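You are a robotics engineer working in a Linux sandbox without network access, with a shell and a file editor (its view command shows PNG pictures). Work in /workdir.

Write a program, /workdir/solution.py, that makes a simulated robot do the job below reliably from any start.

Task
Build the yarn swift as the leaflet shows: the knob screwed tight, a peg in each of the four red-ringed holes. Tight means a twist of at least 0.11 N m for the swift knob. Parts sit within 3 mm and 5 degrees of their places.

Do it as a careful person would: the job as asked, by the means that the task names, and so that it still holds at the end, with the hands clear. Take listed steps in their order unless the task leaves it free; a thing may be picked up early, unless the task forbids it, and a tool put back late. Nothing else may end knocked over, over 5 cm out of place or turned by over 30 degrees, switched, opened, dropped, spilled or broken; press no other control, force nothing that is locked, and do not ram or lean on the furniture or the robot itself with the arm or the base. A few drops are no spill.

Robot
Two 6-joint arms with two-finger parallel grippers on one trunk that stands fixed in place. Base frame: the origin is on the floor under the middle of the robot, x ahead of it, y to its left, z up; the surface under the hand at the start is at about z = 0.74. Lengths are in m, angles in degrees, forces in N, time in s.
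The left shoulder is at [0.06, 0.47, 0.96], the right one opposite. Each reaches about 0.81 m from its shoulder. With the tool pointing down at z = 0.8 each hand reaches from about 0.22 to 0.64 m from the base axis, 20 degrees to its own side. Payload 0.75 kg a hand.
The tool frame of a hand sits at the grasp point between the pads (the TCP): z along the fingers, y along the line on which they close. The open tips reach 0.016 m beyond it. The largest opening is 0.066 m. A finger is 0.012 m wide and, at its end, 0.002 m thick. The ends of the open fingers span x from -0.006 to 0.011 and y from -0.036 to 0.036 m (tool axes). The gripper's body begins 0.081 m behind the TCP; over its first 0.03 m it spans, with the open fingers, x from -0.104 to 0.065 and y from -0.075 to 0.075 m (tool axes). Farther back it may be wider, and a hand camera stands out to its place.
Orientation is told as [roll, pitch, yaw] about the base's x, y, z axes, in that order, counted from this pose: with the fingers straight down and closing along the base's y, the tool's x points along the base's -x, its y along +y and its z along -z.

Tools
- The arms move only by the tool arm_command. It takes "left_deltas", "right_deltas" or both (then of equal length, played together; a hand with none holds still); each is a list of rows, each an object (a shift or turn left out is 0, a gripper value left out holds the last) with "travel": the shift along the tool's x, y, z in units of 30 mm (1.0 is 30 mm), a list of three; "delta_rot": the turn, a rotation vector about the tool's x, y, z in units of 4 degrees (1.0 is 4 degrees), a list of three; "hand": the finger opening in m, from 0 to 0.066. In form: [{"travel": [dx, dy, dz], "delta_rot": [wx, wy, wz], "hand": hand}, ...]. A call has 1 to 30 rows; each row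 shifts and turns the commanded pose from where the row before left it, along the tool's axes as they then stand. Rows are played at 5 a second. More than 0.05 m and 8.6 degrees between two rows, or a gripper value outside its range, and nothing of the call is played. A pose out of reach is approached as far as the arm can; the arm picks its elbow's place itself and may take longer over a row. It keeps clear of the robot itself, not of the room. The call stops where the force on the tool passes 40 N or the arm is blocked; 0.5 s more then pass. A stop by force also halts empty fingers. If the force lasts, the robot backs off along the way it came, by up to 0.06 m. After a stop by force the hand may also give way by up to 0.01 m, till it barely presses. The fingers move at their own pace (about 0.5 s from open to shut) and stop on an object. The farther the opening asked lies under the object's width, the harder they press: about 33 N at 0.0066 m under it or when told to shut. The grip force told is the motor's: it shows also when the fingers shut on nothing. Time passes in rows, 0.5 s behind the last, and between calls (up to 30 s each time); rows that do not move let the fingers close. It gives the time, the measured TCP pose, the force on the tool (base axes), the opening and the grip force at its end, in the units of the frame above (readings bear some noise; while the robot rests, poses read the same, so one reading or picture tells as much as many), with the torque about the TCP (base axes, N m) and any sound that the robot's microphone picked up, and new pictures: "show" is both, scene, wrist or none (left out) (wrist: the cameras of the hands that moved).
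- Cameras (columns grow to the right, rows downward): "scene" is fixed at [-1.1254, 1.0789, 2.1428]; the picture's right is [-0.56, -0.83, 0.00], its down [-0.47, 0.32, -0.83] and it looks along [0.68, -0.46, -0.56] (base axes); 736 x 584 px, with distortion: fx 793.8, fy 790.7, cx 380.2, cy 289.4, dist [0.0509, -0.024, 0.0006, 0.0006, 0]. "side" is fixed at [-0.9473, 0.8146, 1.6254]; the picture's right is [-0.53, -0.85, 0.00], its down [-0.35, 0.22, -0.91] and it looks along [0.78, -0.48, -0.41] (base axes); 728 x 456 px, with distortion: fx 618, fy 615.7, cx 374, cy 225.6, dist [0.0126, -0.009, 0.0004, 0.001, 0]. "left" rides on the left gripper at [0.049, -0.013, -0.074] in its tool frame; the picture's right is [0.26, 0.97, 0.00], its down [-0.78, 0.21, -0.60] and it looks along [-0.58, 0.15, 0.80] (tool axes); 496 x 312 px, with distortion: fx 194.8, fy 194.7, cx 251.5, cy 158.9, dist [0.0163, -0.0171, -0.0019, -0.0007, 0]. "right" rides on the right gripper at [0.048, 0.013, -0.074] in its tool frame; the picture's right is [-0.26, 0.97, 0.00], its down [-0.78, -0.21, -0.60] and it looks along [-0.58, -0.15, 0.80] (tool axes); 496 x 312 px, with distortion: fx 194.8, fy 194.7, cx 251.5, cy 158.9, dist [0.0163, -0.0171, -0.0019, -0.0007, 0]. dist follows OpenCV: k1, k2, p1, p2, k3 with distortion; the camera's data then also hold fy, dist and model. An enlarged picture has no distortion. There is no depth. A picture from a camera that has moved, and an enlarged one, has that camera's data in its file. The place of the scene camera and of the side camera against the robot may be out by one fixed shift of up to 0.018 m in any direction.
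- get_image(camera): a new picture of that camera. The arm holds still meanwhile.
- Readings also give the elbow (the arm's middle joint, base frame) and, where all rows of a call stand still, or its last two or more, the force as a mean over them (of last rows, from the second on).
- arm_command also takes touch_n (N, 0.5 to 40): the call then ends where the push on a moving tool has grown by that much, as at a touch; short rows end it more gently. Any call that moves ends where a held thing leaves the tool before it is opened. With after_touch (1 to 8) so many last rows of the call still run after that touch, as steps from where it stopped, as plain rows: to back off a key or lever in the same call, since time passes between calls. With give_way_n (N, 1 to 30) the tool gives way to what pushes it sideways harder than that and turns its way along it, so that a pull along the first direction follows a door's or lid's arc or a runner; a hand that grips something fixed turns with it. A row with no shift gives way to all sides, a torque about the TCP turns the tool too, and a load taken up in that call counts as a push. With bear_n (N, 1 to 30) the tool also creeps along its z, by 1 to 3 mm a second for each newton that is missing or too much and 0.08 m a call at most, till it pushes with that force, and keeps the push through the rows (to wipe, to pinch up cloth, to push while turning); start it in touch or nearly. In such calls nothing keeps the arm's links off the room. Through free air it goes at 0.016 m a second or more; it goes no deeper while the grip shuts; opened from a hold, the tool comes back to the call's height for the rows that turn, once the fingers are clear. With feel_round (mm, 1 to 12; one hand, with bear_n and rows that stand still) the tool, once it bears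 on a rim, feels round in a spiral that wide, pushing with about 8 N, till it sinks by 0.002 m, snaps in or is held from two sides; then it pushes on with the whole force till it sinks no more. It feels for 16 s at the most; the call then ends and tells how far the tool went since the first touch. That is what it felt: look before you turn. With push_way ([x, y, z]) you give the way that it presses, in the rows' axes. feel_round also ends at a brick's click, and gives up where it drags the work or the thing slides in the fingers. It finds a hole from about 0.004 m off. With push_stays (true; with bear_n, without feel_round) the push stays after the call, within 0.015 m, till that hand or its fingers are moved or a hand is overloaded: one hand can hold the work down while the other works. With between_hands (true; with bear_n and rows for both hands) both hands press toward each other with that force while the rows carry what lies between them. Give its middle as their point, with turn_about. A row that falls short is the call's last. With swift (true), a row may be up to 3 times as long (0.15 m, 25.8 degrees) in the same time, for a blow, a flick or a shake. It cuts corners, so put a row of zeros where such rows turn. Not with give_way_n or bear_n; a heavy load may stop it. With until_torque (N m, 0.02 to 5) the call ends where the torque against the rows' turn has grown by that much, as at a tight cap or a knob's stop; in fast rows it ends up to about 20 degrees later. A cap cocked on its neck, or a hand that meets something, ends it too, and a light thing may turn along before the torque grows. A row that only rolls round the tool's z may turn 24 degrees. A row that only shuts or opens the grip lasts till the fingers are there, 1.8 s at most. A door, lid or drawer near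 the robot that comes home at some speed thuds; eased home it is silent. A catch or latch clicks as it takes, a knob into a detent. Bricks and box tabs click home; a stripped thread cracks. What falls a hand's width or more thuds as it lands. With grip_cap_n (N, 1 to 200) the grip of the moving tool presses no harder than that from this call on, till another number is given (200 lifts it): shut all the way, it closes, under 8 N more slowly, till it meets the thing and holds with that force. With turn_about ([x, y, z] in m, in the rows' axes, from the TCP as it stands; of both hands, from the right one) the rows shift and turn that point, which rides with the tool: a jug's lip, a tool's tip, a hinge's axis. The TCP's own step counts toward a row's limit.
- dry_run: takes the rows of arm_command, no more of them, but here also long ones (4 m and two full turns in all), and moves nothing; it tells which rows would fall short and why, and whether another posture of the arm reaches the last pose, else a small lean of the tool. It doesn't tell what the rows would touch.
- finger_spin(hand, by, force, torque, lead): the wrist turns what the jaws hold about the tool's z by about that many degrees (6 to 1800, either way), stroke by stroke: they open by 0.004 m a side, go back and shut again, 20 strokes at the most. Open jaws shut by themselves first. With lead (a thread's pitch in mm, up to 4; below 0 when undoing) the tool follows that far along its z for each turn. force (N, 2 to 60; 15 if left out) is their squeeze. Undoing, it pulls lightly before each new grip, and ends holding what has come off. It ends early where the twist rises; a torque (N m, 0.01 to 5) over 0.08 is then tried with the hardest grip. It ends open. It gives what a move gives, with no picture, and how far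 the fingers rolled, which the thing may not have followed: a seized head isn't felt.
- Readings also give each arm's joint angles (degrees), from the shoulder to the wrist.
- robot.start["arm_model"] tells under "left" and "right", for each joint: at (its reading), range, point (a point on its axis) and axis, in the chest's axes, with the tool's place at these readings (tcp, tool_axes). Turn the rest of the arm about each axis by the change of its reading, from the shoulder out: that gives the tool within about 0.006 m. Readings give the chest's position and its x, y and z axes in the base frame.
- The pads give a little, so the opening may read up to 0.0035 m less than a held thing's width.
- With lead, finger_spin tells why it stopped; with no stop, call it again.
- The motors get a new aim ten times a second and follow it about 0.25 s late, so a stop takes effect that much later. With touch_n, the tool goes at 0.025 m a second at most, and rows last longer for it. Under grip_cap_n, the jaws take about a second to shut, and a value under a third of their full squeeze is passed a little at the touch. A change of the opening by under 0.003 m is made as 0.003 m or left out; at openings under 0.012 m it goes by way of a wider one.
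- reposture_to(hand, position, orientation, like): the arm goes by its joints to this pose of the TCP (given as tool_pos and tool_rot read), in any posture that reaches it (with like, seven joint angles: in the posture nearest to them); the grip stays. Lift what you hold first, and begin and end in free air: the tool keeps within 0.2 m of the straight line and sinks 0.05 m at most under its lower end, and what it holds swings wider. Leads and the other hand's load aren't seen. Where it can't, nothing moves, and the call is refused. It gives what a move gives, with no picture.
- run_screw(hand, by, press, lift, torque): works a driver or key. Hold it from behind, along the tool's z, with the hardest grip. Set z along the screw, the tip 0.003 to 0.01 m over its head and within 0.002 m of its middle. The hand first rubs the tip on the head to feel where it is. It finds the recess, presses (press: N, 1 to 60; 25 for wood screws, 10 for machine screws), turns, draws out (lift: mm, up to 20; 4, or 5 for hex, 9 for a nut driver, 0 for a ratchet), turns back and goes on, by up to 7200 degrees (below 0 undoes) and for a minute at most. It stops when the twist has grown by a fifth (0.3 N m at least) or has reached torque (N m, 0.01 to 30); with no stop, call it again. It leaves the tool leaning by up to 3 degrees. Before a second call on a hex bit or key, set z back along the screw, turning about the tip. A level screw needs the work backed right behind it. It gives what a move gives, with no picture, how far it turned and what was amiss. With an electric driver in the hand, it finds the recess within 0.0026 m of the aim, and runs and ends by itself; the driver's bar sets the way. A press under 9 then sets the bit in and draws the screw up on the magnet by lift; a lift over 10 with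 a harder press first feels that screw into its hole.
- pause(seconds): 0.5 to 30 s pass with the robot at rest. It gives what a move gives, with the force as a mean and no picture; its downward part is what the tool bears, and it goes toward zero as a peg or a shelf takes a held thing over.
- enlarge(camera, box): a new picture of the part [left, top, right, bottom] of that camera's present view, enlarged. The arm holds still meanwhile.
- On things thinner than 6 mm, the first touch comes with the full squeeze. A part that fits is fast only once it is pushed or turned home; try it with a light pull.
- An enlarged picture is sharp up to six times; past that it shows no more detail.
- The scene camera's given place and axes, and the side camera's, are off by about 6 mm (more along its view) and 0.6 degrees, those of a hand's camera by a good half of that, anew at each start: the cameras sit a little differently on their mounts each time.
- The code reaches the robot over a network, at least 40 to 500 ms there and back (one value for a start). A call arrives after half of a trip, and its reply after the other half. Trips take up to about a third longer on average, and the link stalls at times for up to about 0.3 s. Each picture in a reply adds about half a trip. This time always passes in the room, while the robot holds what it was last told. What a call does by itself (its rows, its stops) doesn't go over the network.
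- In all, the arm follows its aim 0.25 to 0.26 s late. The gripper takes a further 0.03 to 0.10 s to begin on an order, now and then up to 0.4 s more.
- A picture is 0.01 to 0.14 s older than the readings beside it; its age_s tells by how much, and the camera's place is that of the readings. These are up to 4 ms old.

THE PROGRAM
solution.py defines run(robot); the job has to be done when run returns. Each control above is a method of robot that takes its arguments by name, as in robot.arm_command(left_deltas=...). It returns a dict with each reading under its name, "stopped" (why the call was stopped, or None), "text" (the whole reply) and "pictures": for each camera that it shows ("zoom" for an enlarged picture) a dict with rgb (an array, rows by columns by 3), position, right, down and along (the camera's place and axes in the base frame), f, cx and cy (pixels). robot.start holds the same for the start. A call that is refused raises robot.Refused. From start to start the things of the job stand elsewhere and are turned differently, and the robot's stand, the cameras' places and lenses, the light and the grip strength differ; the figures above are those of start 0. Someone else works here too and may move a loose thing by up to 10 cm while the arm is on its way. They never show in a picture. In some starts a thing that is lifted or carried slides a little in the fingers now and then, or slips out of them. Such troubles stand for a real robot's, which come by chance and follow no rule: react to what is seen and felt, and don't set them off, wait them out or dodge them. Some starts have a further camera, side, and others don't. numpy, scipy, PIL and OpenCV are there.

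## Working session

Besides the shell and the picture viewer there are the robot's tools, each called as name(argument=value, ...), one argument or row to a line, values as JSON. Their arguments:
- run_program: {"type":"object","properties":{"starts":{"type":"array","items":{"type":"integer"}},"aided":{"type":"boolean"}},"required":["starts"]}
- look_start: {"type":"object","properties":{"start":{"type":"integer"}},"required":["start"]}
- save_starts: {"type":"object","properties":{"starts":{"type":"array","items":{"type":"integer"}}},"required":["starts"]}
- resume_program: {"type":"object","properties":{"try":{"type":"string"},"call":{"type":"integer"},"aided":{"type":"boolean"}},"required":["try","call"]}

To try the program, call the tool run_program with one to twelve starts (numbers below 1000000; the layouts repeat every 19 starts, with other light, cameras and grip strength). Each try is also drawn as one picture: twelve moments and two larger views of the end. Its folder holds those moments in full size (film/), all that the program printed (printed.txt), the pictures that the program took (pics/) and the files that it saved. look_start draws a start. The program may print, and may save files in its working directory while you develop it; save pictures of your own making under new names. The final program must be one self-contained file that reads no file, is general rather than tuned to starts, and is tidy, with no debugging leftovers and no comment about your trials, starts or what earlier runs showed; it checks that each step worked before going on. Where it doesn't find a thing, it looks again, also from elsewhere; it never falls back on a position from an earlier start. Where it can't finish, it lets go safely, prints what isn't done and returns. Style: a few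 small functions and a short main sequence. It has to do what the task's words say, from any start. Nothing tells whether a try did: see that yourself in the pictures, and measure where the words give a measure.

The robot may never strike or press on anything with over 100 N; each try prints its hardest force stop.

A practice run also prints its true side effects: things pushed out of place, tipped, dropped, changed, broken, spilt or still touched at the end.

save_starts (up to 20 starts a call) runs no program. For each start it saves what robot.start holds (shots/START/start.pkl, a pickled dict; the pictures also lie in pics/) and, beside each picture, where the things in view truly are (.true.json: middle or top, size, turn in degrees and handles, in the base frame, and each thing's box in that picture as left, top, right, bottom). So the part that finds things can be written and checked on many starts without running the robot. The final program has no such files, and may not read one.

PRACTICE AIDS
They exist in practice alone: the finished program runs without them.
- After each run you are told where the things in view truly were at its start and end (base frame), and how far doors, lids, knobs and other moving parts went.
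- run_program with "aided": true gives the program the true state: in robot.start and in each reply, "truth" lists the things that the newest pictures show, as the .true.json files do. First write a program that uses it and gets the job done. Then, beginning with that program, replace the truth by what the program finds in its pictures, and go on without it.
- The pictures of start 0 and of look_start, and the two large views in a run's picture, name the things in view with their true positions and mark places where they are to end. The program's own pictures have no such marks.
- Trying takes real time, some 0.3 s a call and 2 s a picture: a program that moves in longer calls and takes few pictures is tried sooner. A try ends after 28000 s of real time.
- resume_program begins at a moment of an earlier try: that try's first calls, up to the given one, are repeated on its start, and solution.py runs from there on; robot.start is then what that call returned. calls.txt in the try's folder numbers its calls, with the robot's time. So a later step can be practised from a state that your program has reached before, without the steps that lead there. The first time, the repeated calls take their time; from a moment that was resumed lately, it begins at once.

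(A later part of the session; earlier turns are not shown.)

```bash
cd /workdir; cat dev/core.py
```

```text
"""Builds the yarn swift: collar, pale arm, dark arm, knob, four pegs."""
from contextlib import suppress
from itertools import product

import cv2
import numpy as np
from scipy.optimize import least_squares
from scipy.spatial.transform import Rotation

BENCH = 0.74
DEG = np.pi / 180
OPEN = 0.066
REACH = 0.578           # shoulder to wrist, a little short of a straight arm
HAND = 0.2              # wrist to grasp point
JOINTS = [0, 1, 3, 4, 5, 6]
WIGGLE = np.sin(np.outer(np.arange(1, 25) * np.pi / 12, (2, 3, 0)))


class Trouble(Exception):
    """A step could not be done."""


# ---------------------------------------------------------------- geometry

def frame(pos=(0, 0, 0), turn=(0, 0, 0)):
    T = np.eye(4)
    T[:3, :3], T[:3, 3] = cv2.Rodrigues(np.array(turn, float))[0], pos
    return T


def upright(pos=(0, 0, 0), yaw=0.0):
    return frame(pos, (0, 0, yaw))


def pointing(pos, yaw, lean=0.0):
    """Tool pose with the fingers down, leaning towards the direction `yaw`."""
    return upright(pos, yaw) @ frame(turn=(0, -lean, 0)) @ np.diag([-1., 1, -1, 1])


def between(A, B):
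    """Shift and rotation vector that take pose A to pose B, in A's axes."""
    D = np.linalg.inv(A) @ B
    sine = (D[[2, 0, 1], [1, 2, 0]] - D[[1, 2, 0], [2, 0, 1]]) / 2
    angle = np.arctan2(np.linalg.norm(sine), (np.trace(D) - 2) / 2)
    return np.r_[D[:3, 3], sine / np.sinc(angle / np.pi)]


def place(T, points):
    return np.asarray(points) @ T[..., :3, :3].swapaxes(-1, -2) + T[..., None, :3, 3]


def unit(v):
    return v / (np.linalg.norm(v, axis=-1, keepdims=True) + 1e-12)


def heading(T):
    return np.arctan2(-T[0, 1], T[1, 1])


def wrap(angle, period=2 * np.pi):
    return (angle + period / 2) % period - period / 2


def grid(span, step, length=0.0):
    """Level shifts that cover a square of half-width `span`, drawn out along x by `length`."""
    xs, ys = (np.arange(-round(half / step), round(half / step) + 1) * step for half in (span + length, span))
    return np.array([(x, y, 0) for x in xs for y in ys])


def raised(T, height):
    return frame((0, 0, height)) @ T


def turns(T, degrees):
    return [T @ upright(yaw=angle * DEG) for angle in degrees]


def facing(T, yaw, period):
    """T turned by a whole number of periods so that it heads nearest to `yaw`."""
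    return upright(T[:3, 3], yaw + wrap(heading(T) - yaw, period))


# ------------------------------------------------------------------ vision

def ring(radius, z, x=0.0, count=48):
    a = np.arange(count) * 2 * np.pi / count
    return np.c_[x + radius * np.cos(a), radius * np.sin(a), np.full(count, z)]


def block(low, high, radius=0.0):
    """Corner points of a box with rounded edges."""
    low, high = np.array(low), np.array(high)
    signs, ball = np.array(list(product((-1, 1), repeat=3))), unit(np.array(list(product(range(3), repeat=3))[1:]))
    return np.unique((signs[:, None] * ((high - low) / 2 + radius * (ball - 1))).reshape(-1, 3), axis=0) + (low + high) / 2


def ramp(value, zero, one):
    return np.clip((value - zero) / (one - zero), 0, 1)


class Shape:
    """A part as the camera sees it: its colour, convex solids, and the rims of holes and such."""

    def __init__(self, name, tint, solids, marks=(), width=0.0, sway=0):
        self.name, self.tint, self.solids, self.marks = name, tint, solids, list(marks)
        self.width, self.sway = width, sway     # between the fingers; degrees that it may tip there

    def outline(self, eye, step, marks=True):
        """Points on the edges seen from `eye`, and the way into the material at each."""
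        loops = []
        for solid in self.solids:
            ahead = unit(np.clip(eye, solid.min(axis=0), solid.max(axis=0)) - eye)
            right = unit(np.cross(ahead, (0.3, 0.9, 0.01)))
            seen = (solid - eye) @ np.array([right, np.cross(right, ahead), ahead]).T
            loops.append(solid[cv2.convexHull(np.float32(seen[:, :2] / seen[:, 2:]), returnPoints=False)[:, 0]])
        cones = [unit(np.cross(eye - loop, np.roll(loop, -1, 0) - loop)) for loop in loops]
        points, ways = [], []
        for k, loop in enumerate(loops + marks * self.marks):
            sides = np.roll(loop, -1, 0) - loop
            ends = np.r_[0, np.cumsum(np.linalg.norm(sides, axis=1))]
            at = np.arange(step / 2, ends[-1], step)
            i = np.searchsorted(ends, at) - 1
            on = loop[i] + unit(sides[i]) * (at - ends[i])[:, None]
            bare = np.ones(len(on), bool)
            for cone in cones[:k] + cones[k + 1:] if k < len(cones) else []:
                bare &= ((on - eye) @ cone.T).min(axis=1) < 0
            points.append(on[bare])
            ways.append(unit(np.cross(eye - on, sides[i]))[bare])
        return np.vstack(points), np.vstack(ways)


def brown(light, red, blue):
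    return ramp(red, 0.0, 0.08) * ramp(light, -0.1, -0.35) * ramp(light, -1.9, -1.5)


def blond(light, red, blue):
    return ramp(blue, 0.27, 0.19) * ramp(red, 0.02, -0.04) * ramp(light, -0.15, 0.1)


def grey(light, red, blue):
    return ramp(blue, 0.14, 0.26) * ramp(red, 0.0, -0.1)


def white(light, red, blue):
    return grey(light, red, blue) * ramp(light, -0.2, 0.05)


def wood(light, red, blue):
    return 1 - grey(light, red, blue)


def black(light, red, blue):
    return -2 * light


def coal(light, red, blue):
    return ramp(red, 0.05, -0.05) * ramp(light, -0.1, -0.4)


def scarlet(light, red, blue):
    return ramp(red, 0.15, 0.45)


def turned(*profile):
    return np.vstack([ring(radius, z) for radius, z in profile])


def crossed(parts):
    return parts + [place(upright(yaw=90 * DEG), part) for part in parts]


HOLES = [ring(radius, 0.016, side * x) for side in (-1, 1)
         for radius, x in ((0.005, 0.11), (0.005, 0.15), (0.0105, 0.15), (0.005, 0.19))]
NOTCH = np.array([(0.0144, -0.014, 0.008), (0.0144, 0.014, 0.008), (0.0144, 0.014, 0.016), (0.0144, -0.014, 0.016)])
FOOT = Shape('foot', brown, crossed([block((-0.14, -0.02, 0), (0.14, 0.02, 0.022), 0.0045)]))
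COLLAR = Shape('collar', white, [turned((0.018, 0), (0.018, 0.02))], [ring(0.018, 0.02), ring(0.0049, 0.02)], 0.036)
PALE = Shape('pale arm', blond, [block((x0, -0.014, 0), (x1, 0.014, z), 0.001) for x0, x1, z in (
    (-0.22, -0.0144, 0.016), (-0.02, 0.02, 0.008), (0.0144, 0.22, 0.016))], HOLES + [ring(0.0049, 0.008), NOTCH], 0.028, 12)
DARK = Shape('dark arm', brown, [block((-0.22, -0.014, 0), (0.22, 0.014, 0.016), 0.001)], HOLES + [ring(0.0049, 0.016)], 0.028, 12)
SWIFT = Shape('swift', None, crossed(DARK.solids), crossed(HOLES))
KNOB = Shape('knob', black, [turned((0.0154, 0), (0.0154, 0.02), (0.0137, 0.022))], [], 0.032)
SEATED_PEG = Shape('peg', wood, [turned((0.008, 0.014), (0.008, 0.082), (0.0056, 0.087)),
                                 turned((0.0056, 0.087), (0.0086, 0.095), (0.0086, 0.101), (0.0036, 0.106))])
PEG = Shape('peg', None, SEATED_PEG.solids + [turned((0.0038, 0), (0.0049, 0.0012), (0.0049, 0.014))], [], 0.016)
RING = Shape('red ring', scarlet, [ring(0.0105, 0)], [ring(0.007, 0), ring(0.005, 0)])
TRAY = Shape('peg tray', grey, [block((-0.124, -0.079, 0.006), (0.124, 0.079, 0.009))])


def fingers(opening):
    """Two convex solids that enclose the fingers, in the tool's frame."""
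    finger = np.array([(-0.003, 0, 0.018), (0.008, 0, 0.018), (0.008, 0.002, 0.018), (0.016, 0.05, -0.042),
                       (0.021, 0.008, -0.06), (-0.03, 0.008, -0.06), (-0.03, 0.09, -0.06)])
    return [(finger + (0, opening / 2, 0)) * (1, side, 1) for side in (-1, 1)]


def camera_pose(picture):
    T = frame(picture['position'])
    T[:3, :3] = np.array([picture['right'], picture['down'], picture['along']]).T
    return T


class View:
    """An undistorted hand-camera picture, with the camera's and the tool's pose."""

    def __init__(self, picture, joints, tool, camera, bench=None):
        self.joints, self.tool, self.camera = joints, tool, camera
        self.lens = np.array([[picture['f'], 0, picture['cx']],
                              [0, picture.get('fy', picture['f']), picture['cy']], [0, 0, 1]])
        self.rgb = cv2.undistort(picture['rgb'], self.lens, np.array(picture.get('dist', np.zeros(5))))
        self.free = np.ones(self.rgb.shape[:2], np.uint8)
        hsv = cv2.cvtColor(self.rgb, cv2.COLOR_RGB2HSV)
        self.bench = np.median(self.rgb[(hsv[..., 1] > 50) & (hsv[..., 2] > 70)], axis=0) if bench is None else bench

    def tinted(self, tint):
        """How far each pixel has a certain colour, judged against the bench."""
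        r, g, b = np.moveaxis(np.log((cv2.GaussianBlur(self.rgb, (0, 0), 0.8) + 2.0) / self.bench), 2, 0)
        return tint(g, r - g, b - g)

    def colour(self, tint, points):
        """How far the points in view have that colour, on average."""
        values = self.sample(self.tinted(tint), self.pixels(points))
        return np.nansum(values) / max(np.isfinite(values).sum(), 1)

    def pixels(self, points):
        seen = place(np.linalg.inv(self.camera), points) @ self.lens.T
        return seen[..., :2] / np.maximum(seen[..., 2:], 1e-3)

    def hide(self, points):
        """Leaves out the part of the picture that a convex solid covers."""
        depth = place(np.linalg.inv(self.camera), points)[:, 2:] - 0.005
        ahead = depth[:, 0] > 0
        if ahead.any():
            share = depth[ahead, None] / (depth[ahead, None] - depth[~ahead])
            cuts = points[ahead, None] * (1 - share) + points[~ahead] * share
            seen = self.pixels(np.vstack([points[ahead], *cuts]))
            cv2.fillConvexPoly(self.free, cv2.convexHull(seen.astype(np.int32)), 0)

    def hide_part(self, shape, T, margin):
        for solid in shape.solids:
            self.hide(place(T, solid + margin * np.sign(solid - solid.mean(axis=0))))

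    def sample(self, image, pixels):
        """The image at these pixels; nan where it is hidden or outside."""
        image = np.where(self.free[..., None], np.atleast_3d(image), np.nan).astype(np.float32)
        u = pixels.reshape(len(pixels), -1, 2).astype(np.float32)
        return cv2.remap(image, u, None, cv2.INTER_LINEAR, borderValue=[np.nan] * 4).reshape(*pixels.shape[:-1], -1)

    def eye(self, T):
        return (np.linalg.inv(T) @ self.camera)[:3, 3]

    def search(self, shape, poses, shifts, step, by_colour=True):
        """Of all `poses` moved by all `shifts`, the one whose outline stands out best, and its score (0 to 1)."""
        image, best = self.tinted(shape.tint) if by_colour else np.log(self.rgb + 10.0), (-1.0, None)
        for T in poses:
            points, ways = shape.outline(self.eye(T), 2 * step, not by_colour)
            inner, outer = (self.sample(image, self.pixels(place(T, points + side * step * ways) + shifts[:, None]))
                            for side in (1, -1))
            contrast = 2 * (inner - outer)[..., 0] if by_colour else 4 * np.linalg.norm(inner - outer, axis=2)
            scores = np.nan_to_num(np.tanh(contrast)).mean(axis=1)
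            if scores.max() > best[0]:
                best = (scores.max(), frame(shifts[scores.argmax()]) @ T)
        return best

    def edges(self, shape, T, window, tint=None):
        """Outline points that have an edge within `window` pixels: point, edge pixel, edge normal."""
        eye = self.eye(T)
        points, ways = shape.outline(eye, 1.5 * np.linalg.norm(eye) / self.lens[0, 0], tint is None)
        at = self.pixels(place(T, points))
        along = unit(self.pixels(place(T, points + 1e-4 * np.cross(ways, eye - points))) - at)
        normal = along[:, ::-1] * (1, -1)
        normal *= np.sign(((self.pixels(place(T, points + 1e-4 * ways)) - at) * normal).sum(1))[:, None]
        steps = np.arange(-window - 3, window + 3.1, 0.5)
        grid = at[:, None, None] + steps[:, None, None] * normal[:, None, None] + [[-1], [0], [1]] * along[:, None, None]
        colour = np.log(self.sample(self.rgb, grid).mean(axis=2) + 10)
        slope = np.nan_to_num(np.linalg.norm(colour[:, 4:-8] - colour[:, 8:-4], axis=2))
        before, here, after = slope[:, :-2], slope[:, 1:-1], slope[:, 2:]
        strength = here * (here >= before) * (here > after) * (before * after > 0)
        if tint is not None:
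            inside = self.sample(tint, grid).mean(axis=(2, 3))
            strength *= (inside[:, 13:-1] * (1 - inside[:, 1:-13]) > 0.3)
        found = (strength.max(axis=1) > 0.06) & np.isfinite(colour[:, len(steps) // 2, 0])
        pick = np.arange(len(at)), (strength * np.exp(-(steps[7:-7] / window) ** 2)).argmax(axis=1)
        offset = steps[7:][pick[1]] + 0.25 * (before - after)[pick] / np.minimum((before - 2 * here + after)[pick], -1e-6)
        return points[found], (at + offset[:, None] * normal)[found], normal[found]

    def fit(self, shape, start, slack, windows=(6, 4, 3, 2, 2), by_colour=False):
        """Pulls the outline onto the picture's edges; `slack` is how far `start` may be out, along and about its axes.

        Returns the pose and the share of the outline in view that lies on an edge."""
        x, slack, tint = np.zeros(6), np.array(slack, float), self.tinted(shape.tint) if by_colour else None

        def misses(x):
            return ((self.pixels(place(start @ frame(x[:3], x[3:]), points)) - pixels) * normal).sum(axis=1)

        for window in windows:
            points, pixels, normal = self.edges(shape, start @ frame(x[:3], x[3:]), window, tint)
            for _ in range(4):
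                miss = misses(x)
                slopes = np.array([misses(x + 1e-6 * e) - miss for e in np.eye(6)]) / 1e-6
                weighted = slopes / (1 + (4 * miss / window) ** 2)
                x -= np.linalg.solve(weighted @ slopes.T + np.diag(slack ** -2), weighted @ miss + x / slack ** 2)
        T = start @ frame(x[:3], x[3:])
        outline = shape.outline(self.eye(T), 1.5 * np.linalg.norm(self.eye(T)) / self.lens[0, 0], not by_colour)[0]
        in_view = np.isfinite(self.sample(self.free, self.pixels(place(T, outline)))).sum()
        return T, (np.abs(misses(x)) < 0.6).sum() / max(in_view, len(outline) / 8)


# -------------------------------------------------------------------- arms

class Arm:
    """One arm. Poses are true ones: the readings corrected by the calibrated joint offsets."""

    def __init__(self, robot, side):
        self.robot, self.side, self.sign = robot, side, 1 if side == 'right' else -1
        model, chest = robot.start['arm_model'][side], np.array(robot.start['chest position'])
        self.zero = np.radians(model['at'])[JOINTS]
        self.points, self.axes = np.array(model['point'])[JOINTS] + chest, unit(np.array(model['axis'])[JOINTS])
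        self.home = frame(model['tcp'] + chest, cv2.Rodrigues(np.array(model['tool_axes']).T)[0][:, 0])
        self.shoulder = self.points[1]
        self.offsets, self.sightings = np.zeros(6), []
        self.reply, self.aim, self.bench, self.parked = robot.start, None, None, False
        self.foot = None                                # where this arm last saw the foot
        self.load = self.held = self.origin = None      # the part in the hand, its pose there, where it came from
        self.told_mount = np.linalg.inv(self.reading()) @ camera_pose(robot.start['pictures'][side])
        self.mount = self.told_mount

    def forward(self, q):
        """Tool pose at the joint angles q, and its derivative in the tool's axes."""
        T, axes, points = np.eye(4), [], []
        for axis, point, angle in zip(self.axes, self.points, q - self.zero):
            axes.append(T[:3, :3] @ axis)
            points.append(T[:3, :3] @ point + T[:3, 3])
            T = T @ frame(point, axis * angle) @ frame(-point)
        T = T @ self.home
        return T, np.c_[np.cross(axes, T[:3, 3] - points) @ T[:3, :3], axes @ T[:3, :3]].T

    def inverse(self, T):
        bearing = self.bearing(T[:3, 3] - HAND * T[:3, 2])
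        q = np.array([self.sign * bearing, 0.5, 1.3, 0, 1.3, wrap(self.sign * (bearing - heading(T)))])
        for _ in range(30):
            here, slopes = self.forward(q)
            miss = between(here, T)
            if np.abs(miss).max() < 1e-7:
                return q
            q = q + np.clip(np.linalg.solve(slopes, miss), -0.4, 0.4)
        raise Trouble(f'the {self.side} arm cannot reach {np.round(T[:3, 3], 2)}')

    def bearing(self, point):
        return np.arctan2(point[1] - self.shoulder[1], point[0] - self.shoulder[0])

    def wrist(self, T):
        """From the shoulder to the wrist, with the tool at T."""
        return T[:3, 3] - HAND * T[:3, 2] - self.shoulder

    def reaches(self, T):
        return np.linalg.norm(self.wrist(T)) < REACH

    def leaning(self, point, lean, shift=np.eye(4)):
        """The tool pose `shift` from `point`, leaning away from the shoulder by `lean` or as much more as it must."""
        poses = [pointing(point, self.bearing(point), lean + extra * DEG) @ shift for extra in range(0, 50, 3)]
        return next((T for T in poses if self.reaches(T)), poses[-1])

    def reading(self):
        roll, pitch, yaw = np.radians(self.reply[self.side + '_tool_rot'])
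        return (upright(self.reply[self.side + '_tool_pos'], yaw) @ frame(turn=(0, pitch, 0))
                @ frame(turn=(roll, 0, 0)) @ pointing((0, 0, 0), 0))

    def pose(self):
        return self.forward(self.inverse(self.reading()) + self.offsets)[0]

    def commanded(self):
        return self.forward(self.aim + self.offsets)[0]

    def push(self):
        return self.reply[self.side + '_force'][2]

    def twist(self):
        return self.reply[self.side + '_wrist_torque'][2]

    def opening(self):
        return self.reply[self.side + '_opening']

    def call(self, control, **arguments):
        """Uses one of the robot's controls and tells why it stopped, if it did."""
        try:
            self.reply, self.parked = getattr(self.robot, control)(**arguments), False
        except self.robot.Refused as refusal:
            raise Trouble(f'the {self.side} arm refused: {refusal}')
        if self.reply['stopped']:
            self.aim = self.inverse(self.reading())
        return self.reply['stopped']

    def reposture(self, q):
        """Goes to the joint angles q, which also sets the commanded pose anew."""
        T, like = self.forward(q)[0], np.zeros(7)
        like[JOINTS] = np.degrees(q)
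        angles = Rotation.from_matrix((T @ pointing((0, 0, 0), 0))[:3, :3]).as_euler('xyz', degrees=True)
        if self.call('reposture_to', hand=self.side, position=T[:3, 3].tolist(),
                     orientation=angles.tolist(), like=like.tolist()):
            raise Trouble(f'the {self.side} arm {self.reply["stopped"]}')
        self.aim = q

    def park(self):
        """Goes straight up and then off to the side."""
        if not self.parked:
            if self.aim is not None:
                self.go(self.within_reach(raised(self.commanded(), max(0.99 - self.commanded()[2, 3], 0))), hand=OPEN)
            self.reposture(self.inverse(pointing((0.3, -0.55 * self.sign, 1.02), 0)))
            self.parked = True

    def play(self, path, hand=None):
        """Commands the joint angles in `path`, one row each, and lets the arm come to rest."""
        poses = [self.forward(q)[0] for q in [self.aim, *path]]
        steps = [between(a, b) for a, b in zip(poses, poses[1:])] + [np.zeros(6)] * 2
        rows = [{'travel': (s[:3] / 0.03).tolist(), 'delta_rot': (s[3:] / (4 * DEG)).tolist()} for s in steps]
        if hand is not None:
            rows[0]['hand'] = hand
        for i in range(0, len(rows), 30):
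            if self.call('arm_command', **{self.side + '_deltas': rows[i:i + 30]}):
                raise Trouble(f'the {self.side} arm {self.reply["stopped"]}')
        self.aim = [self.aim, *path][-1]

    def roll(self, angle, pace=23, **limits):
        """Turns the last joint to `angle`, `pace` degrees a row, and tells whether something stopped it."""
        by = (angle - self.aim[5]) / DEG
        count = int(abs(by) / pace) + 1
        self.aim = np.r_[self.aim[:5], angle]
        rows = [{'delta_rot': [0, 0, by / count / 4]}] * count + [{}]
        return self.call('arm_command', **{self.side + '_deltas': rows}, **limits)

    def go(self, *goals, step=0.025, hand=None):
        """Moves through the goals on straight lines, `step` metres a row."""
        path = [self.aim]
        for goal in goals:
            q0, q1 = path[-1], self.inverse(goal) - self.offsets
            p0, p1 = self.forward(q0)[0][:3, 3], self.forward(q1)[0][:3, 3]
            turn = np.abs(q1 - q0)[[0, 3, 4, 5]].sum()
            count = int(max(np.linalg.norm(p1 - p0), 0.2 * turn) / step) + 1
            for share in np.arange(1, count + 1) / count:
                T = self.forward(q0 + share * (q1 - q0))[0]
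                T[:3, 3] = p0 + share * (p1 - p0)
                path.append(self.inverse(T))
        self.play(path[1:], hand)

    def within_reach(self, T):
        """T, drawn level towards the shoulder as far as need be."""
        wrist = self.wrist(T)
        excess = np.linalg.norm(wrist[:2]) - np.sqrt(REACH ** 2 - wrist[2] ** 2)
        return frame(-max(excess, 0) * unit(wrist * (1, 1, 0))) @ T

    def travel(self, *goals, height=0.94, hand=None):
        """Goes to the last goal by way of the others, crossing at `height` or above."""
        high = [raised(T, max(height - T[2, 3], 0)) for T in (self.commanded(), *goals)]
        self.go(*map(self.within_reach, high), goals[-1], hand=hand)

    def rise(self, height):
        """Lifts straight up, having first taken up the joints' friction, which grows with the reach."""
        T = self.reading()
        reach = np.linalg.norm(self.wrist(T)[:2])
        self.play([self.inverse(T) + np.radians([0, -4.3 * reach, -0.72, 0, 0.12, 0])])
        self.go(self.within_reach(raised(self.commanded(), height)), step=0.006)

    def lower(self, goal, held=np.eye(4), mouth=0.0, care=0.0005, wiggles=0, push=3.0, home=0.003):
        """Sinks the hand's load onto `goal`, steering by the readings, and returns the height that is left.

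        It is lined up to within `care` before it passes the height `mouth`. Where it bears
        `push` newtons while still more than `home` too high, it is wiggled, ever wider."""
        aim, free, patience = between(goal, self.commanded() @ held), [2.0], 14
        widths = [0.003 + 0.0006 * k for k in range(wiggles)]
        for _ in range(80):
            off, figure = between(goal, self.pose() @ held), np.zeros((1, 3))
            gap, miss = off[2] - mouth, np.linalg.norm(off[:2])
            blocked = gap < 0.016 and self.push() > max(np.median(free), 2) + push
            if off[2] < 0.0005 or self.push() > 16 or blocked and (off[2] < home or not widths):
                break
            if blocked:
                aim[:2] -= 0.7 * off[:2]
                figure = widths.pop(0) * WIGGLE
            elif gap > 0 and len(widths) == wiggles:
                free.append(self.push())
                aim -= off * (0.7, 0.7, 0, 0.4, 0.4, 0.5)
                if miss > care + 0.1 * max(gap - 0.003, 0) and patience:
                    patience -= 1
                    aim[:2] -= 0.0003 * unit(off[:2])
                else:
                    aim[2] -= np.clip(gap / 4, 0.002, 0.012)
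            else:
                aim[2] -= 0.002
            self.play([self.inverse(goal @ frame(aim[:3] + shift, aim[3:]) @ np.linalg.inv(held)) - self.offsets
                       for shift in figure])
        return off[2]

    def look(self):
        picture = self.robot.get_image(camera=self.side)['pictures'][self.side]
        q = self.inverse(camera_pose(picture) @ np.linalg.inv(self.told_mount))
        tool = self.forward(q + self.offsets)[0]
        view = View(picture, q, tool, tool @ self.mount, self.bench)
        self.bench = view.bench
        for finger in fingers(self.opening()):
            view.hide(place(tool, finger))
        return view

    def look_at(self, point, distance, swing=0.0, lean=0.0):
        """Brings `point` into the free upper part of the picture, and looks."""
        sight = distance * unit(np.array([-0.3, -0.1 * self.sign, 0.95])) + self.mount[:3, 3]
        T = self.leaning(point, lean, upright(yaw=swing) @ frame(-sight))
        self.travel(T, height=T[2, 3], hand=OPEN)
        return self.look()

    def calibrate(self):
        """Finds the joint offsets and the camera's mount that explain all sightings of the foot."""
        def unpack(x):
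            return x[:6], self.told_mount @ frame(x[6:9], x[9:12]), upright((x[12], x[13], BENCH), x[14])

        def misses(x):
            offsets, mount, foot = unpack(x)
            each = [between(foot, self.forward(q + offsets)[0] @ mount @ seen) for q, seen in self.sightings]
            return np.r_[(np.array(each) / [5e-4, 5e-4, 1e-3, 0.008, 0.008, 0.004]).ravel(),
                         x[:12] / ([0.04] * 3 + [0.07] * 3 + [0.005] * 3 + [0.008] * 3),
                         between(told, self.forward(first + offsets)[0])[:3] / 0.005]

        first, seen = self.sightings[0]
        told = self.forward(first)[0]
        foot = told @ self.told_mount @ seen
        solved = least_squares(misses, np.r_[np.zeros(12), foot[:2, 3], heading(foot)], loss='soft_l1', x_scale=0.01)
        if solved.cost > 50:
            raise Trouble('the sightings of the foot do not agree')
        self.offsets, self.mount, self.foot = unpack(solved.x)
```

```bash
cd /workdir; sed -n 1,420p dev/main.py
```

```text
# ----------------------------------------------------------------- finding

WORK = upright((0.421, -0.03, BENCH), 55 * DEG)     # where both hands reach and the swift turns clear of everything
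FREE = upright((0.42, 0.125, BENCH), 10 * DEG)      # a bare strip between the foot and the long tray
LEGS, ARMS, TIP = 0.022, 0.042, 0.07                # heights: top of the legs, bottom of the arms, spindle's tip
RACK = [upright((x, -0.035, 0.01)) for x in (-0.09, -0.03, 0.03, 0.09)]     # the pegs' places in their tray
LOOKOUTS = {'left': [(0.5, 0.33, -105), (0.5, 0.44, -105), (0.44, 0.2, -105), (0.44, 0.3, -20),
                     (0.42, 0.05, -105), (0.42, 0.05, -20)],
            'right': [(0.44, -0.29, 100), (0.44, -0.19, 100), (0.44, -0.39, 100), (0.44, -0.25, 15),
                      (0.44, -0.03, 100), (0.44, -0.03, 15)]}


def sight_foot(arm, view, poses, shifts, step):
    score, T = view.search(FOOT, poses, shifts, step)
    T, share = view.fit(FOOT, T, (0.02, 0.02, 0.02, 0.1, 0.1, 0.1), (12, 8, 6, 4, 3, 2, 2), by_colour=True)
    if score > 0.42 and share > 0.5:
        arm.sightings.append((view.joints, np.linalg.inv(view.camera) @ T))
        arm.calibrate()
        return True


def survey(arm):
    """Finds the foot and calibrates the arm on it, looking from many sides."""
    arm.sightings, arm.offsets, arm.mount = [], np.zeros(6), arm.told_mount
    for point in WORK[:3, 3] + [(0, 0.04, 0), (0.1, 0.1, 0), (-0.07, 0.13, 0), (0.12, -0.05, 0)]:
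        if sight_foot(arm, arm.look_at(point, 0.34), turns(upright(point), range(0, 90, 5)), grid(0.18, 0.012), 0.012):
            break
    else:
        raise Trouble('the foot is not in sight')
    for distance, swing, lean in ((0.26, 0, 0), (0.2, 60, 0), (0.28, 90, 15), (0.19, 0, 0),
                                  (0.2, -60, 0), (0.28, -90, 15), (0.3, -30, 25), (0.19, 20, 28)):
        view = arm.look_at(arm.foot[:3, 3], distance, swing * DEG, lean * DEG)
        sight_foot(arm, view, turns(arm.foot, range(-9, 10, 3)), grid(0.04, 0.008), 0.008)
    if len(arm.sightings) < 7:
        raise Trouble('the foot has gone out of sight')


def locate_foot(arm, view, span=0.02, turn=3, covered=False):
    """Where the foot stands. It counts as unmoved unless another place fits the picture clearly better."""
    found = view.search(FOOT, turns(arm.foot, range(-turn, turn + 1, 3)), grid(span, 0.004), 0.005)[1]
    kept, moved = (view.fit(FOOT, T, (slack, slack, 1e-4, 1e-3, 1e-3, 0.05), by_colour=True)
                   for T, slack in ((arm.foot, 0.0004), (found, 0.0004 + span)))
    T, share = moved if moved[1] > max(kept[1] + 0.1, 0.3) else kept
    if share < 0.3 and not covered:
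        raise Trouble('the foot is not where it was')
    arm.foot = upright((*T[:2, 3], BENCH), heading(T))
    return arm.foot


def locate(view, shape, near, span=0.012, turn=0, height=0.003):
    """Where a part stands that is known to within `span` metres, `turn` degrees and `height` metres."""
    T = view.search(shape, turns(near, np.arange(-turn, turn + 0.1, 0.5)), grid(span, 0.002), 0.002, by_colour=False)[1]
    T, share = max((view.fit(shape, T @ frame((x, 0, 0)), (0.005, 0.005, height, 0.002, 0.002, 0.02))
                    for x in (0, 0.004, -0.004, 0.008, -0.008)), key=lambda fit: fit[1])
    if share < (0.3 if shape is SWIFT else 0.5):
        raise Trouble(f'the {shape.name} is not where it was')
    return upright(T[:3, 3], heading(T))


def scan(arm):
    """Pictures of the arm's side of the bench, from one lookout after another."""
    for x, y, yaw in LOOKOUTS[arm.side]:
        point = np.array([x, y, BENCH])
        yield point, arm.look_at(point, 0.37, arm.bearing(point) - yaw * DEG)


def find(arm, shape, swift=None):
    """Looks for a loose part, anywhere but on the swift, and makes sure of it from close by."""
    for point, view in scan(arm):
        if swift is not None:
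            view.hide_part(SWIFT, swift, 0.008)
        middle = upright(point + (0, 0, 0.004))
        if shape in (PALE, DARK):
            score, T = view.search(shape, turns(middle, range(-90, 90, 2)), grid(0.18, 0.008), 0.006)
            shifts = grid(0.012, 0.002, 0.08) @ T[:3, :3].T
            T = view.search(shape, turns(T, np.arange(-3, 3.1, 0.5)), shifts, 0.002, by_colour=False)[1]
        else:
            score, T = view.search(shape, [frame(shift) @ middle for shift in grid(0.16, 0.08)], grid(0.04, 0.003), 0.0035)
        if score > (0.78 if shape is KNOB else 0.5):
            with suppress(Trouble):
                close = 0.2 if shape in (PALE, DARK) else 0.28
                return locate(arm.look_at(T[:3, 3], close), shape, T, 0.016, 2 * (shape in (PALE, DARK)))
    raise Trouble(f'the {shape.name} is not in sight')


def find_tray(arm):
    """The peg tray, with its rack on the side of negative y."""
    for point, view in scan(arm):
        score, T = view.search(TRAY, turns(upright(point), range(-90, 90, 4)), grid(0.2, 0.008), 0.008)
        T = view.fit(TRAY, T, (0.01, 0.01, 0.0002, 0.001, 0.001, 0.1), (8, 6, 4, 3), by_colour=True)[0]
        if score > 0.55:
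            T = upright(T[:3, 3], heading(T))
            return min(turns(T, (0, 180)), key=lambda T: view.colour(grey, place(T, grid(0, 0.005, 0.1) + RACK[0][:3, 3] * (0, 1, 2))))
    raise Trouble('the peg tray is not in sight')


def locate_swift(arm, near):
    """The crossed arms, heading along the end of the pale one that is nearest to the heading of `near`."""
    view = arm.look_at(near[:3, 3], 0.33)
    T = view.search(SWIFT, turns(near, range(0, 90, 2)), grid(0.024, 0.004), 0.004, by_colour=False)[1]
    T = locate(view, SWIFT, T, 0.006, 2, 0.0002)
    T = max(turns(T, (0, 90)), key=lambda T: view.colour(blond, place(T, grid(0, 0.005, 0.1) + (0, 0, 0.016))))
    view.hide_part(SWIFT, T, 0.003)
    arm.foot = upright((*T[:2, 3], BENCH), heading(T))     # legs that do not show lie under the arms
    locate_foot(arm, view, 0.002, 45, covered=True)
    return facing(T, heading(near), np.pi)


def locate_peg(view, near):
    """A peg in the rack, by its head against the grey tray."""
    score, T = view.search(SEATED_PEG, [near], grid(0.008, 0.002), 0.002)
    T = view.fit(SEATED_PEG, T, (0.005, 0.005, 1e-4, 1e-3, 1e-3, 1e-3), by_colour=True)[0]
    if score < 0.33 or np.linalg.norm(between(near, T)[:2]) > 0.007:
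        raise Trouble('the peg is not in its place in the rack')
    return upright(T[:3, 3], heading(near))


def locate_ring(view, near, span):
    score, T = view.search(RING, [near], grid(span, 0.001), 0.0012)
    if score < 0.1:
        raise Trouble('the red ring is not in sight')
    return T


def in_hand(arm):
    """Takes a picture and finds in it how the part lies in the hand; the part is then left out of the view."""
    view, shape = arm.look(), arm.load
    pads, before = view.tool @ frame((0.004, 0, 0.01)), view.tool @ arm.held
    poses = [pads @ frame(turn=(0, angle * DEG, 0)) @ np.linalg.inv(pads) @ before
             for angle in np.arange(-shape.sway, shape.sway + 1, 1.5)]
    slides = grid(0.005, 0.00125, 0.0075)[:, [1, 2, 0]] + (0, 0, 0.0075)
    T = view.search(shape, poses, slides @ view.tool[:3, :3].T, 0.001, by_colour=False)[1]
    slack = np.array((0.004, 0.002, 0.003, 0.005, 0.0005 + 0.002 * shape.sway, 0.005))
    kept = view.fit(shape, before, slack / 8, (5, 3, 2, 2))
    moved = max((view.fit(shape, start, slack, (5, 3, 2, 2)) for start in (before, T)), key=lambda fit: fit[1])
    T, share = moved if moved[1] - kept[1] > min(60 * np.linalg.norm((moved[0] - kept[0])[:3, 3]), 0.2) else kept
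    if share < 0.3:
        raise Trouble(f'the {shape.name} does not sit right in the hand')
    view.hide_part(shape, T, 0.0005)
    arm.held = np.linalg.inv(view.tool) @ T
    return view


# ---------------------------------------------------------------- handling

# The hand from its tips up, in the tool's frame: from what z on it spans which x, and how far y goes beyond the pads.
HAND_STEPS = np.array([(0.018, -0.007, 0.011, 0.005), (0.0, -0.014, 0.014, 0.013), (-0.016, -0.02, 0.02, 0.02),
                       (-0.035, -0.03, 0.03, 0.03), (-0.063, 0.0, 0.067, 0.01), (-0.081, -0.04, 0.04, 0.052),
                       (-0.105, -0.104, 0.067, 0.052)])


def rim(length, width, height):
    """Points along the upper edges of a box."""
    points = grid(width, 0.004, length - width)
    return points[(np.abs(points) > (length - 0.003, width - 0.003, 1)).any(axis=1)] + (0, 0, height)


def obstacles(foot, tray, pegs, swift=None):
    """Points on the things that the hand has to keep clear of, the robot's own deck among them."""
    peg = np.vstack([ring(0.009, z, count=12) for z in np.arange(0.106, 0, -0.01)])
    parts = [rim(0.18, 0.6, z) for z in (0.78, 0.805, 0.833)] + [place(foot, leg) for leg in crossed([rim(0.14, 0.02, LEGS)])]
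    parts += [place(tray, rim(0.124 + wall, 0.08 + wall, 0.024)) for wall in (0, 0.004)] + [place(tray @ T, peg) for T in pegs]
    return np.vstack(parts + [place(swift, bar) for bar in crossed([rim(0.22, 0.016, 0.016)]) if swift is not None])


def choose_grip(arm, point, yaw, opening, obstacles, leans=(0, 10, 20, 28, 36)):
    """The tool pose at `point` that keeps clear of the obstacles, leans least and heads nearest to `yaw`."""
    bottom, back, front, side = HAND_STEPS.T

    def room(T):
        x, y, z = place(np.linalg.inv(T), obstacles).T[:, :, None]
        gap = np.max([back - x, x - front, np.abs(y) - side - opening / 2, z - bottom], axis=0).min()
        return ramp(gap, -0.003, 0.006) * arm.reaches(raised(T, 0.04))

    best = max((pointing(point, arm.bearing(point) + swing * DEG, lean * DEG) for swing in range(-130, 131, 5) for lean in leans),
               key=lambda T: np.sqrt(room(T)) - 0.04 * abs(heading(T) - yaw) - (1 + T[2, 2]))
    if not room(best):
        raise Trouble('the hand cannot get at the part')
    return best


def close_on(arm, part, grip, width, care=0.001):
    """Sinks the open hand to `grip`, a pose in the part's frame, and shuts it."""
    if arm.lower(part, np.linalg.inv(grip), mouth=0.012, care=care) > 0.008:
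        raise Trouble('something is in the way of the fingers')
    arm.play([], hand=0.0)
    if abs(arm.opening() + 0.0013 - width) > 0.003:
        raise Trouble('the fingers have missed')


def lift(arm, shape, part, grip):
    close_on(arm, part, grip, shape.width)
    arm.load, arm.held, arm.origin = shape, np.linalg.inv(arm.pose()) @ part, part
    arm.held[1, 3], bite = 0, arm.held[2, 3]
    arm.rise(0.035)
    in_hand(arm)
    if shape is not PEG and arm.held[2, 3] > bite + 0.007:
        raise Trouble(f'the {shape.name} is sliding out of the fingers')


def take_round(arm, shape, part, obstacles):
    """Looks at the collar or knob once more from just above, grips it and lifts it."""
    point, opening = part[:3, 3] + (0, 0, 0.022), shape.width + 0.013
    tool = choose_grip(arm, point, arm.bearing(point), opening, obstacles)
    part = upright(part[:3, 3], heading(tool))
    arm.travel(raised(tool, 0.06), hand=opening)
    lift(arm, shape, locate(arm.look(), shape, part, height=0.002), np.linalg.inv(part) @ tool)


def take_slat(arm, shape, off_centre):
    """Finds an arm of the swift, makes sure that its red rings face up, and lifts it."""
    slat = find(arm, shape)
    slat, grip = facing(slat, arm.bearing(slat[:3, 3]), np.pi), pointing((-off_centre, 0, 0.0195), 0, 17 * DEG)
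    arm.travel(raised(slat @ grip, 0.06), hand=shape.width + 0.013)
    view, along = arm.look(), grid(0.008, 0.001, 0.04) @ slat[:3, :3].T
    if view.search(RING, [slat @ upright((0.15, 0, 0.016))], along, 0.0012)[0] < 0.25:
        roll_over(arm, shape, slat)
        raise Trouble(f'the {shape.name} lay the wrong way up')
    lift(arm, shape, locate(view, shape, slat, height=0.002), grip)


def roll_over(arm, shape, slat):
    """Stands a fallen arm aslant on one edge on the bare bench, and draws it over with the loosened fingers."""
    grip, aslant = pointing((0, 0, 0.0195), 0), frame((0, 0, 0.026), (-40 * DEG, 0, 0)) @ pointing((0, 0, 0), 0)
    arm.go(raised(slat @ grip, 0.05), hand=0.05)
    arm.lower(slat, np.linalg.inv(grip), mouth=0.02, care=0.002)
    arm.play([], hand=0.0)
    arm.load, arm.held, arm.origin = shape, np.linalg.inv(grip), slat
    arm.rise(0.035)
    carry(arm, raised(FREE, 0.06))
    arm.go(raised(FREE @ aslant, 0.04), step=0.012)
    arm.lower(FREE, np.linalg.inv(aslant), care=0.002)
    arm.play([], hand=0.032)
    arm.go(frame(FREE[:3, :3] @ (0, 0.055, 0.004)) @ arm.commanded(), step=0.004)
    release(arm, 0)


def carry(arm, goal):
    """Brings the part in the hand to `goal`.

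    The long arms stay low over their tray and keep away from the leaflet; a peg goes round those that stand."""
    height, tool = 0.91, goal @ np.linalg.inv(arm.held)
    if arm.load in (PALE, DARK):
        for y in arm.pose()[1, 3], goal[1, 3]:
            height = 0.83 if y > 0.2 else 0.9
            arm.go(upright((0.41, max(y, 0.12), height - 0.02)) @ np.linalg.inv(arm.held))
    by_way_of = [frame((0.32, -0.26, height) - tool[:3, 3]) @ tool] * (arm.load is PEG)
    arm.travel(*by_way_of, tool, height=height)


def release(arm, margin=0.015):
    arm.load = None
    arm.play([], hand=min(arm.opening() + margin, OPEN))
    arm.rise(0.05)


def put_on_spindle(arm, goal, mouth, home, sits, below=None, wiggles=6):
    """Lines the part in the hand up over the foot, and lowers it until it `sits` within a range of heights over `goal`.

    `below` is the shape and pose of what is on the spindle already and hides the foot."""
    hover = BENCH + TIP + 0.022 - goal[2, 3]
    carry(arm, raised(goal, hover + 0.008))
    for nudge in (0, -0.0015, 0.0015):
        arm.go(raised(goal, hover) @ np.linalg.inv(arm.held), step=0.012)
        view = in_hand(arm)
        if below:
            view.hide_part(*below, 0.003)
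        foot = locate_foot(arm, view, covered=arm.load is KNOB)
        goal = upright((*foot[:2, 3], goal[2, 3]), heading(goal))
        arm.lower(goal @ frame((nudge, 0, 0)), arm.held, mouth, wiggles=wiggles, home=home)
        in_hand(arm)
        left = between(goal, arm.pose() @ arm.held)[2]
        if sits[0] < left < sits[1]:
            return
        arm.rise(hover - left - 0.01)
    raise Trouble(f'the {arm.load.name} does not go onto the spindle')


def press_on(arm, slat, home, wiggles):
    """Presses one arm of the swift down and level with a fingertip on either side of the spindle.

    It is wiggled until it is less than `home` too high; returns how much that is in the end."""
    below = facing(slat @ upright((0, 0, 0.012), 90 * DEG), arm.bearing(slat[:3, 3]), np.pi)
    tips = pointing((0.004, 0, 0.0165), 0)
    arm.travel(raised(below @ tips, 0.04), height=0.85, hand=0.05)
    left = arm.lower(below, np.linalg.inv(tips), mouth=0.02, care=0.001, wiggles=wiggles, home=home + 0.004) - 0.004
    arm.rise(0.03)
    return left


def square_up(arm, slat):
    """Grips an arm that is wedged askew in the notch, and works it upright."""
    slat, grip = facing(slat, arm.bearing(slat[:3, 3]), np.pi), pointing((-0.026, 0, 0.0225), 0, 10 * DEG)
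    arm.travel(raised(slat @ grip, 0.05), height=0.85, hand=0.046)
    close_on(arm, slat, grip, DARK.width + 0.002)
    for width in (0.003, 0.005, 0.006):
        arm.play([arm.inverse(frame(shift) @ arm.commanded()) - arm.offsets for shift in width * WIGGLE])
        if arm.opening() < DARK.width:
            break
    release(arm)


def slide(arm, part, goal):
    """Slides the gripped thing over the bench, from the pose `part` to `goal`."""
    held = np.linalg.inv(arm.pose()) @ part
    arm.go(raised(goal, 0.005) @ np.linalg.inv(held), step=0.008)
    for _ in range(2):
        off = between(goal, arm.pose() @ held) * (1, 1, 0, 0, 0, 1)
        arm.go(arm.commanded() @ held @ frame(-off[:3], -off[3:]) @ np.linalg.inv(held), step=0.004)


def screw_tight(arm, height):
    """Turns the gripped knob clockwise, stroke by stroke, until it holds a twist well above the one asked for."""
    for _ in range(16):
        if arm.roll(135 * DEG, 12, until_torque=0.2):
            for _ in range(12):
                arm.roll(arm.aim[5] + 3 * DEG)
                if arm.twist() > 0.25:
                    return
        arm.play([], hand=KNOB.width + 0.01)
        arm.roll(-135 * DEG)
        arm.go(raised(arm.commanded(), (height - arm.pose()[2, 3]) / 2), hand=0.0)
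        if abs(arm.opening() + 0.002 - KNOB.width) > 0.003:
            raise Trouble('the knob is not on the spindle')
    raise Trouble('the knob does not get tight')


def grip_knob(arm, swift):
    seat, grip = upright(swift[:3, 3] + (0, 0, 0.018), arm.bearing(swift[:3, 3])), pointing((0, 0, 0.0215), 0)
    arm.travel(raised(seat @ grip, 0.05), height=0.88, hand=0.048)
    close_on(arm, seat, grip, KNOB.width)


def turn_swift(arm, swift, by):
    """Turns the swift with the open fingers astride the arm along which it heads."""
    def fork(angle):
        point = place(upright(swift[:3, 3], angle), (0.11, 0, 0.021))[0]
        return arm.leaning(point, 7 * DEG) @ upright(yaw=wrap(arm.bearing(point) - angle - np.pi))

    start = heading(swift)
    arm.travel(arm.within_reach(raised(fork(start), 0.04)), hand=0.05)
    if arm.lower(fork(start) @ pointing((0, 0, 0), 0), pointing((0, 0, 0), 0), mouth=0.012, care=0.002) > 0.006:
        raise Trouble('the fingers do not get astride the arm')
    arm.play([], hand=0.034)
    arm.go(*map(fork, np.linspace(start, start + by + 0.07 * np.sign(by), 10)), step=0.008)
    release(arm)


def peg_stands(view, hole):
    """A peg in the hole hides the side of the ring that faces away from the camera."""
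    T, points = locate_ring(view, hole, 0.016), ring(0.0088, 0)
    return view.colour(scarlet, place(T, points[points @ unit(view.eye(T) * (1, 1, 0)) < -0.006])) < 0.2


def put_in_ring(arm, near):
    """Puts the peg in the hand into the ringed hole near `near`. The arm of the swift gives a little under it."""
    carry(arm, raised(near, 0.045))
    for nudge in (0, -0.0015, 0.0015, 0):
        arm.go(raised(near, 0.03) @ np.linalg.inv(arm.held), step=0.012)
        view = in_hand(arm)
        T = view.fit(RING, locate_ring(view, near, 0.03), (0.005, 0.005, 0.0002, 0.002, 0.002, 0.002), (4, 3, 2, 2))[0]
        near = upright(T[:3, 3], heading(near))
        arm.lower(near @ frame((nudge, 0, -0.018)), arm.held, 0.018, wiggles=4, home=0.006)
        view = in_hand(arm)
        shoulder = view.tool @ arm.held @ frame((0, 0, 0.014))
        off = between(shoulder, locate_ring(view, shoulder, 0.014))[:2]
        if np.linalg.norm(off) < 0.0045:
            return near
        arm.rise(0.025)
    raise Trouble('the peg does not go into its hole')


def let_go(arm):
    """Empties the hand after a trouble: what it still holds goes back to where it came from."""
    if arm.load and arm.opening() > arm.load.width - 0.005:
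        with suppress(Trouble):
            if np.linalg.norm((arm.pose() @ arm.held - arm.origin)[:2, 3]) > 0.025:
                arm.rise(0.06)
                carry(arm, raised(arm.origin, 0.04))
            arm.lower(arm.origin, arm.held, mouth=0.016, wiggles=3 * (arm.load is PEG))
    release(arm)
    arm.park()


# ------------------------------------------------------------------- steps

class Job:
    """The steps of the leaflet. Each can be begun anew after a trouble."""

    def __init__(self, robot):
        self.left, self.right = Arm(robot, 'left'), Arm(robot, 'right')
        self.swift = self.first = None      # the crossed arms, and their heading for the first peg
        self.spot = -140 * DEG              # the direction from the spindle in which the pegs are put in
        self.knob_on, self.rings_tried = False, set()

    def set_foot(self, arm, leeway=(0.005, 0.008, 6 * DEG)):
        """Slides the foot by one of its legs to the work spot."""
        survey(arm)
        for _ in range(4):
            foot = facing(arm.foot, arm.bearing(arm.foot[:3, 3]), 90 * DEG)
            goal = facing(WORK, heading(foot), 90 * DEG)
            if (np.abs([*(foot - goal)[:2, 3], heading(foot) - heading(goal)]) < leeway).all():
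                return
            grips = [pointing((-0.045 - lean / 1000, 0, 0.026), 0, lean * DEG) for lean in range(0, 45, 3)]
            grip = next((g for g in grips if all(arm.reaches(raised(T @ g, 0.03)) for T in (foot, goal))), grips[-1])
            arm.travel(raised(foot @ grip, 0.04), height=0.87, hand=OPEN)
            close_on(arm, foot, grip, 0.041, care=0.003)
            slide(arm, foot, goal)
            release(arm)
            arm.foot = goal
            locate_foot(arm, arm.look_at(WORK[:3, 3], 0.24), 0.04, 12)
        raise Trouble('the foot does not stay at the work spot')

    def fit_collar(self, arm):
        self.set_foot(arm, (0.025, 0.025, 28 * DEG))
        others = obstacles(arm.foot, find_tray(arm), RACK)
        take_round(arm, COLLAR, find(arm, COLLAR), others)
        goal = upright(arm.foot[:3, 3] + (0, 0, LEGS), arm.bearing(WORK[:3, 3]))
```

```bash
cd /workdir; sed -n 421,1000p dev/main.py
```

```text
        put_on_spindle(arm, goal, mouth=0.038, home=0.003, sits=(-0.005, 0.0045))
        release(arm)

    def fit_pale_arm(self, arm):
        locate_foot(arm, arm.look_at(WORK[:3, 3], 0.26), 0.06, 15)
        take_slat(arm, PALE, 0.016)
        self.swift = upright(arm.foot[:3, 3] + (0, 0, ARMS), -11 * DEG)
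        put_on_spindle(arm, self.swift, mouth=0.018, home=0.003, sits=(-0.005, 0.008))
        release(arm)

    def fit_dark_arm(self, arm):
        view = arm.look_at(self.swift[:3, 3], 0.25)
        self.swift = locate(view, PALE, self.swift, 0.02, 10, 0.0002)
        view.hide_part(PALE, self.swift, 0.003)
        self.swift[:2, 3] = locate_foot(arm, view, 0.04, 12)[:2, 3]
        take_slat(arm, DARK, 0.025)
        put_on_spindle(arm, self.swift @ upright(yaw=-90 * DEG), mouth=0.016, home=0.005, sits=(-0.005, 0.012),
                       below=(PALE, self.swift), wiggles=4)
        release(arm)

    def join_arms(self, arm):
        """Presses the dark arm down until it is flush with the pale one."""
        for _ in range(3):
            self.swift = locate_swift(arm, self.swift)
            dark, level = self.swift @ upright(yaw=90 * DEG), press_on(arm, self.swift, 0.006, 3)
            if level < 0.0075 and press_on(arm, dark, level + 0.0015, 2) < level + 0.002:
                return
            square_up(arm, dark)
        raise Trouble('the arms do not sit in each other')

    def turn(self, arm, by):
        turn_swift(arm, facing(self.swift, self.spot - min(by, 0), 90 * DEG), by)
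        self.swift = locate_swift(arm, self.swift @ upright(yaw=by / 2))

    def take_knob(self, arm):
        """Turns the swift's arms out of the way if need be, and picks the knob up."""
        try:
            knob = find(arm, KNOB, self.swift)
        except Trouble:
            self.turn(arm, -45 * DEG)
            knob = find(arm, KNOB, self.swift)
        x, y = between(self.swift, knob)[:2]
        if min(abs(x), abs(y)) < 0.06 and np.hypot(x, y) < 0.28:
            self.turn(arm, wrap(np.arctan2(y, x) + 45 * DEG, 90 * DEG))
        take_round(arm, KNOB, knob, obstacles(arm.foot, find_tray(arm), RACK, self.swift))

    def fit_knob(self, arm):
        self.swift = locate_swift(arm, self.swift)
        seat = upright(self.swift[:3, 3] + (0, 0, 0.016), arm.bearing(WORK[:3, 3]))
        if not self.knob_on or arm.look().colour(coal, place(seat, ring(0.008, 0.026))) < 0.5:
            self.take_knob(arm)
            put_on_spindle(arm, seat, mouth=0.012, home=0.006, sits=(0.0025, 0.011), below=(SWIFT, self.swift), wiggles=2)
            self.knob_on, arm.load = True, None
            if arm.pose()[2, 2] > -0.995:      # a leaning hand cannot turn it
                release(arm)
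        if arm.opening() > KNOB.width:
            grip_knob(arm, self.swift)
        screw_tight(arm, seat[2, 3] + 0.0235)
        self.swift[:2, 3] = arm.pose()[:2, 3]
        release(arm, OPEN)

    def centre_swift(self, arm):
        """Slides the swift back by its knob if it has wandered from where its arms turn clear of everything."""
        self.swift = locate_swift(arm, self.swift)
        if np.linalg.norm((self.swift - WORK)[:2, 3]) > 0.009:
            grip_knob(arm, self.swift)
            slide(arm, upright(self.swift[:3, 3]), upright((*WORK[:2, 3], self.swift[2, 3])))
            release(arm)
            self.swift[:2, 3] = WORK[:2, 3]
            self.swift = locate_swift(arm, self.swift)

    def bring_ring(self, arm, number):
        """Turns a ring to the one spot where the pegs are put in, with the arms over the foot's legs."""
        self.centre_swift(arm)
        self.spot = heading(facing(arm.foot, self.spot, 90 * DEG))
        if self.first is None:
            self.first = heading(facing(arm.foot, heading(self.swift), 90 * DEG))
        for tries in range(6):
            by = wrap(heading(facing(arm.foot, self.first - number * 90 * DEG, 90 * DEG)) - heading(self.swift))
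            if abs(by) < (1 + tries / 2 if number == 3 else 8) * DEG:
                return facing(self.swift, self.spot, 90 * DEG) @ upright((0.15, 0, 0.016), np.pi)
            self.turn(arm, np.clip(by, -95 * DEG, 45 * DEG))
        raise Trouble('the swift does not turn')

    def take_peg(self, arm, number):
        """Takes a peg from the first place in the rack that has one."""
        tray = find_tray(arm)
        for k in np.roll(range(4), -number):
            peg, others = tray @ RACK[k], obstacles(arm.foot, tray, RACK[k + 1:])
            tool = choose_grip(arm, peg[:3, 3] + (0, 0, 0.06), heading(tray) + 90 * DEG, 0.032, others, (15,))
            arm.travel(raised(tool, 0.085), hand=0.032)
            with suppress(Trouble):
                peg = locate_peg(arm.look(), upright(peg[:3, 3], heading(tool)))
                break
        else:
            raise Trouble('no peg is left in the rack')
        lift(arm, PEG, peg, pointing((0, 0, 0.06), 0, 15 * DEG))

    def fit_peg(self, arm, number):
        hole = self.bring_ring(arm, number)
        if number in self.rings_tried and peg_stands(arm.look_at(hole[:3, 3], 0.22, 0, 15 * DEG), hole):
            return
        self.take_peg(arm, number)
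        self.rings_tried.add(number)
        hole = put_in_ring(arm, hole)
        release(arm)
        if not peg_stands(arm.look(), hole):
            raise Trouble('the peg does not stand in its hole')

    def attempt(self, arm, step, *arguments):
        """Does one step with one arm, the other parked; after a trouble it lets go and begins the step anew."""
        for _ in range(6):
            try:
                (self.right if arm is self.left else self.left).park()
                if arm.aim is None:
                    arm.park()
                arm.reposture(arm.aim)
                step(arm, *arguments)
                return True
            except Trouble as trouble:
                print(f'Trouble: {trouble}.')
                with suppress(Trouble):
                    let_go(arm)
        return False


def run(robot):
    job = Job(robot)
    steps = [('foot', job.left, job.set_foot), ('collar', job.right, job.fit_collar),
             ('pale arm', job.left, job.fit_pale_arm), ('dark arm', job.left, job.fit_dark_arm),
             ('joint', job.right, job.join_arms), ('knob', job.right, job.fit_knob)]
    steps += [(f'peg {k + 1}', job.right, job.fit_peg, k) for k in range(4)]
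    for k, (name, *step) in enumerate(steps):
        if not job.attempt(*step):
            print('Not done:', ', '.join(name for name, *_ in steps[k:]))
            break
    for arm in (job.left, job.right):
        with suppress(Trouble):
            arm.park()
```

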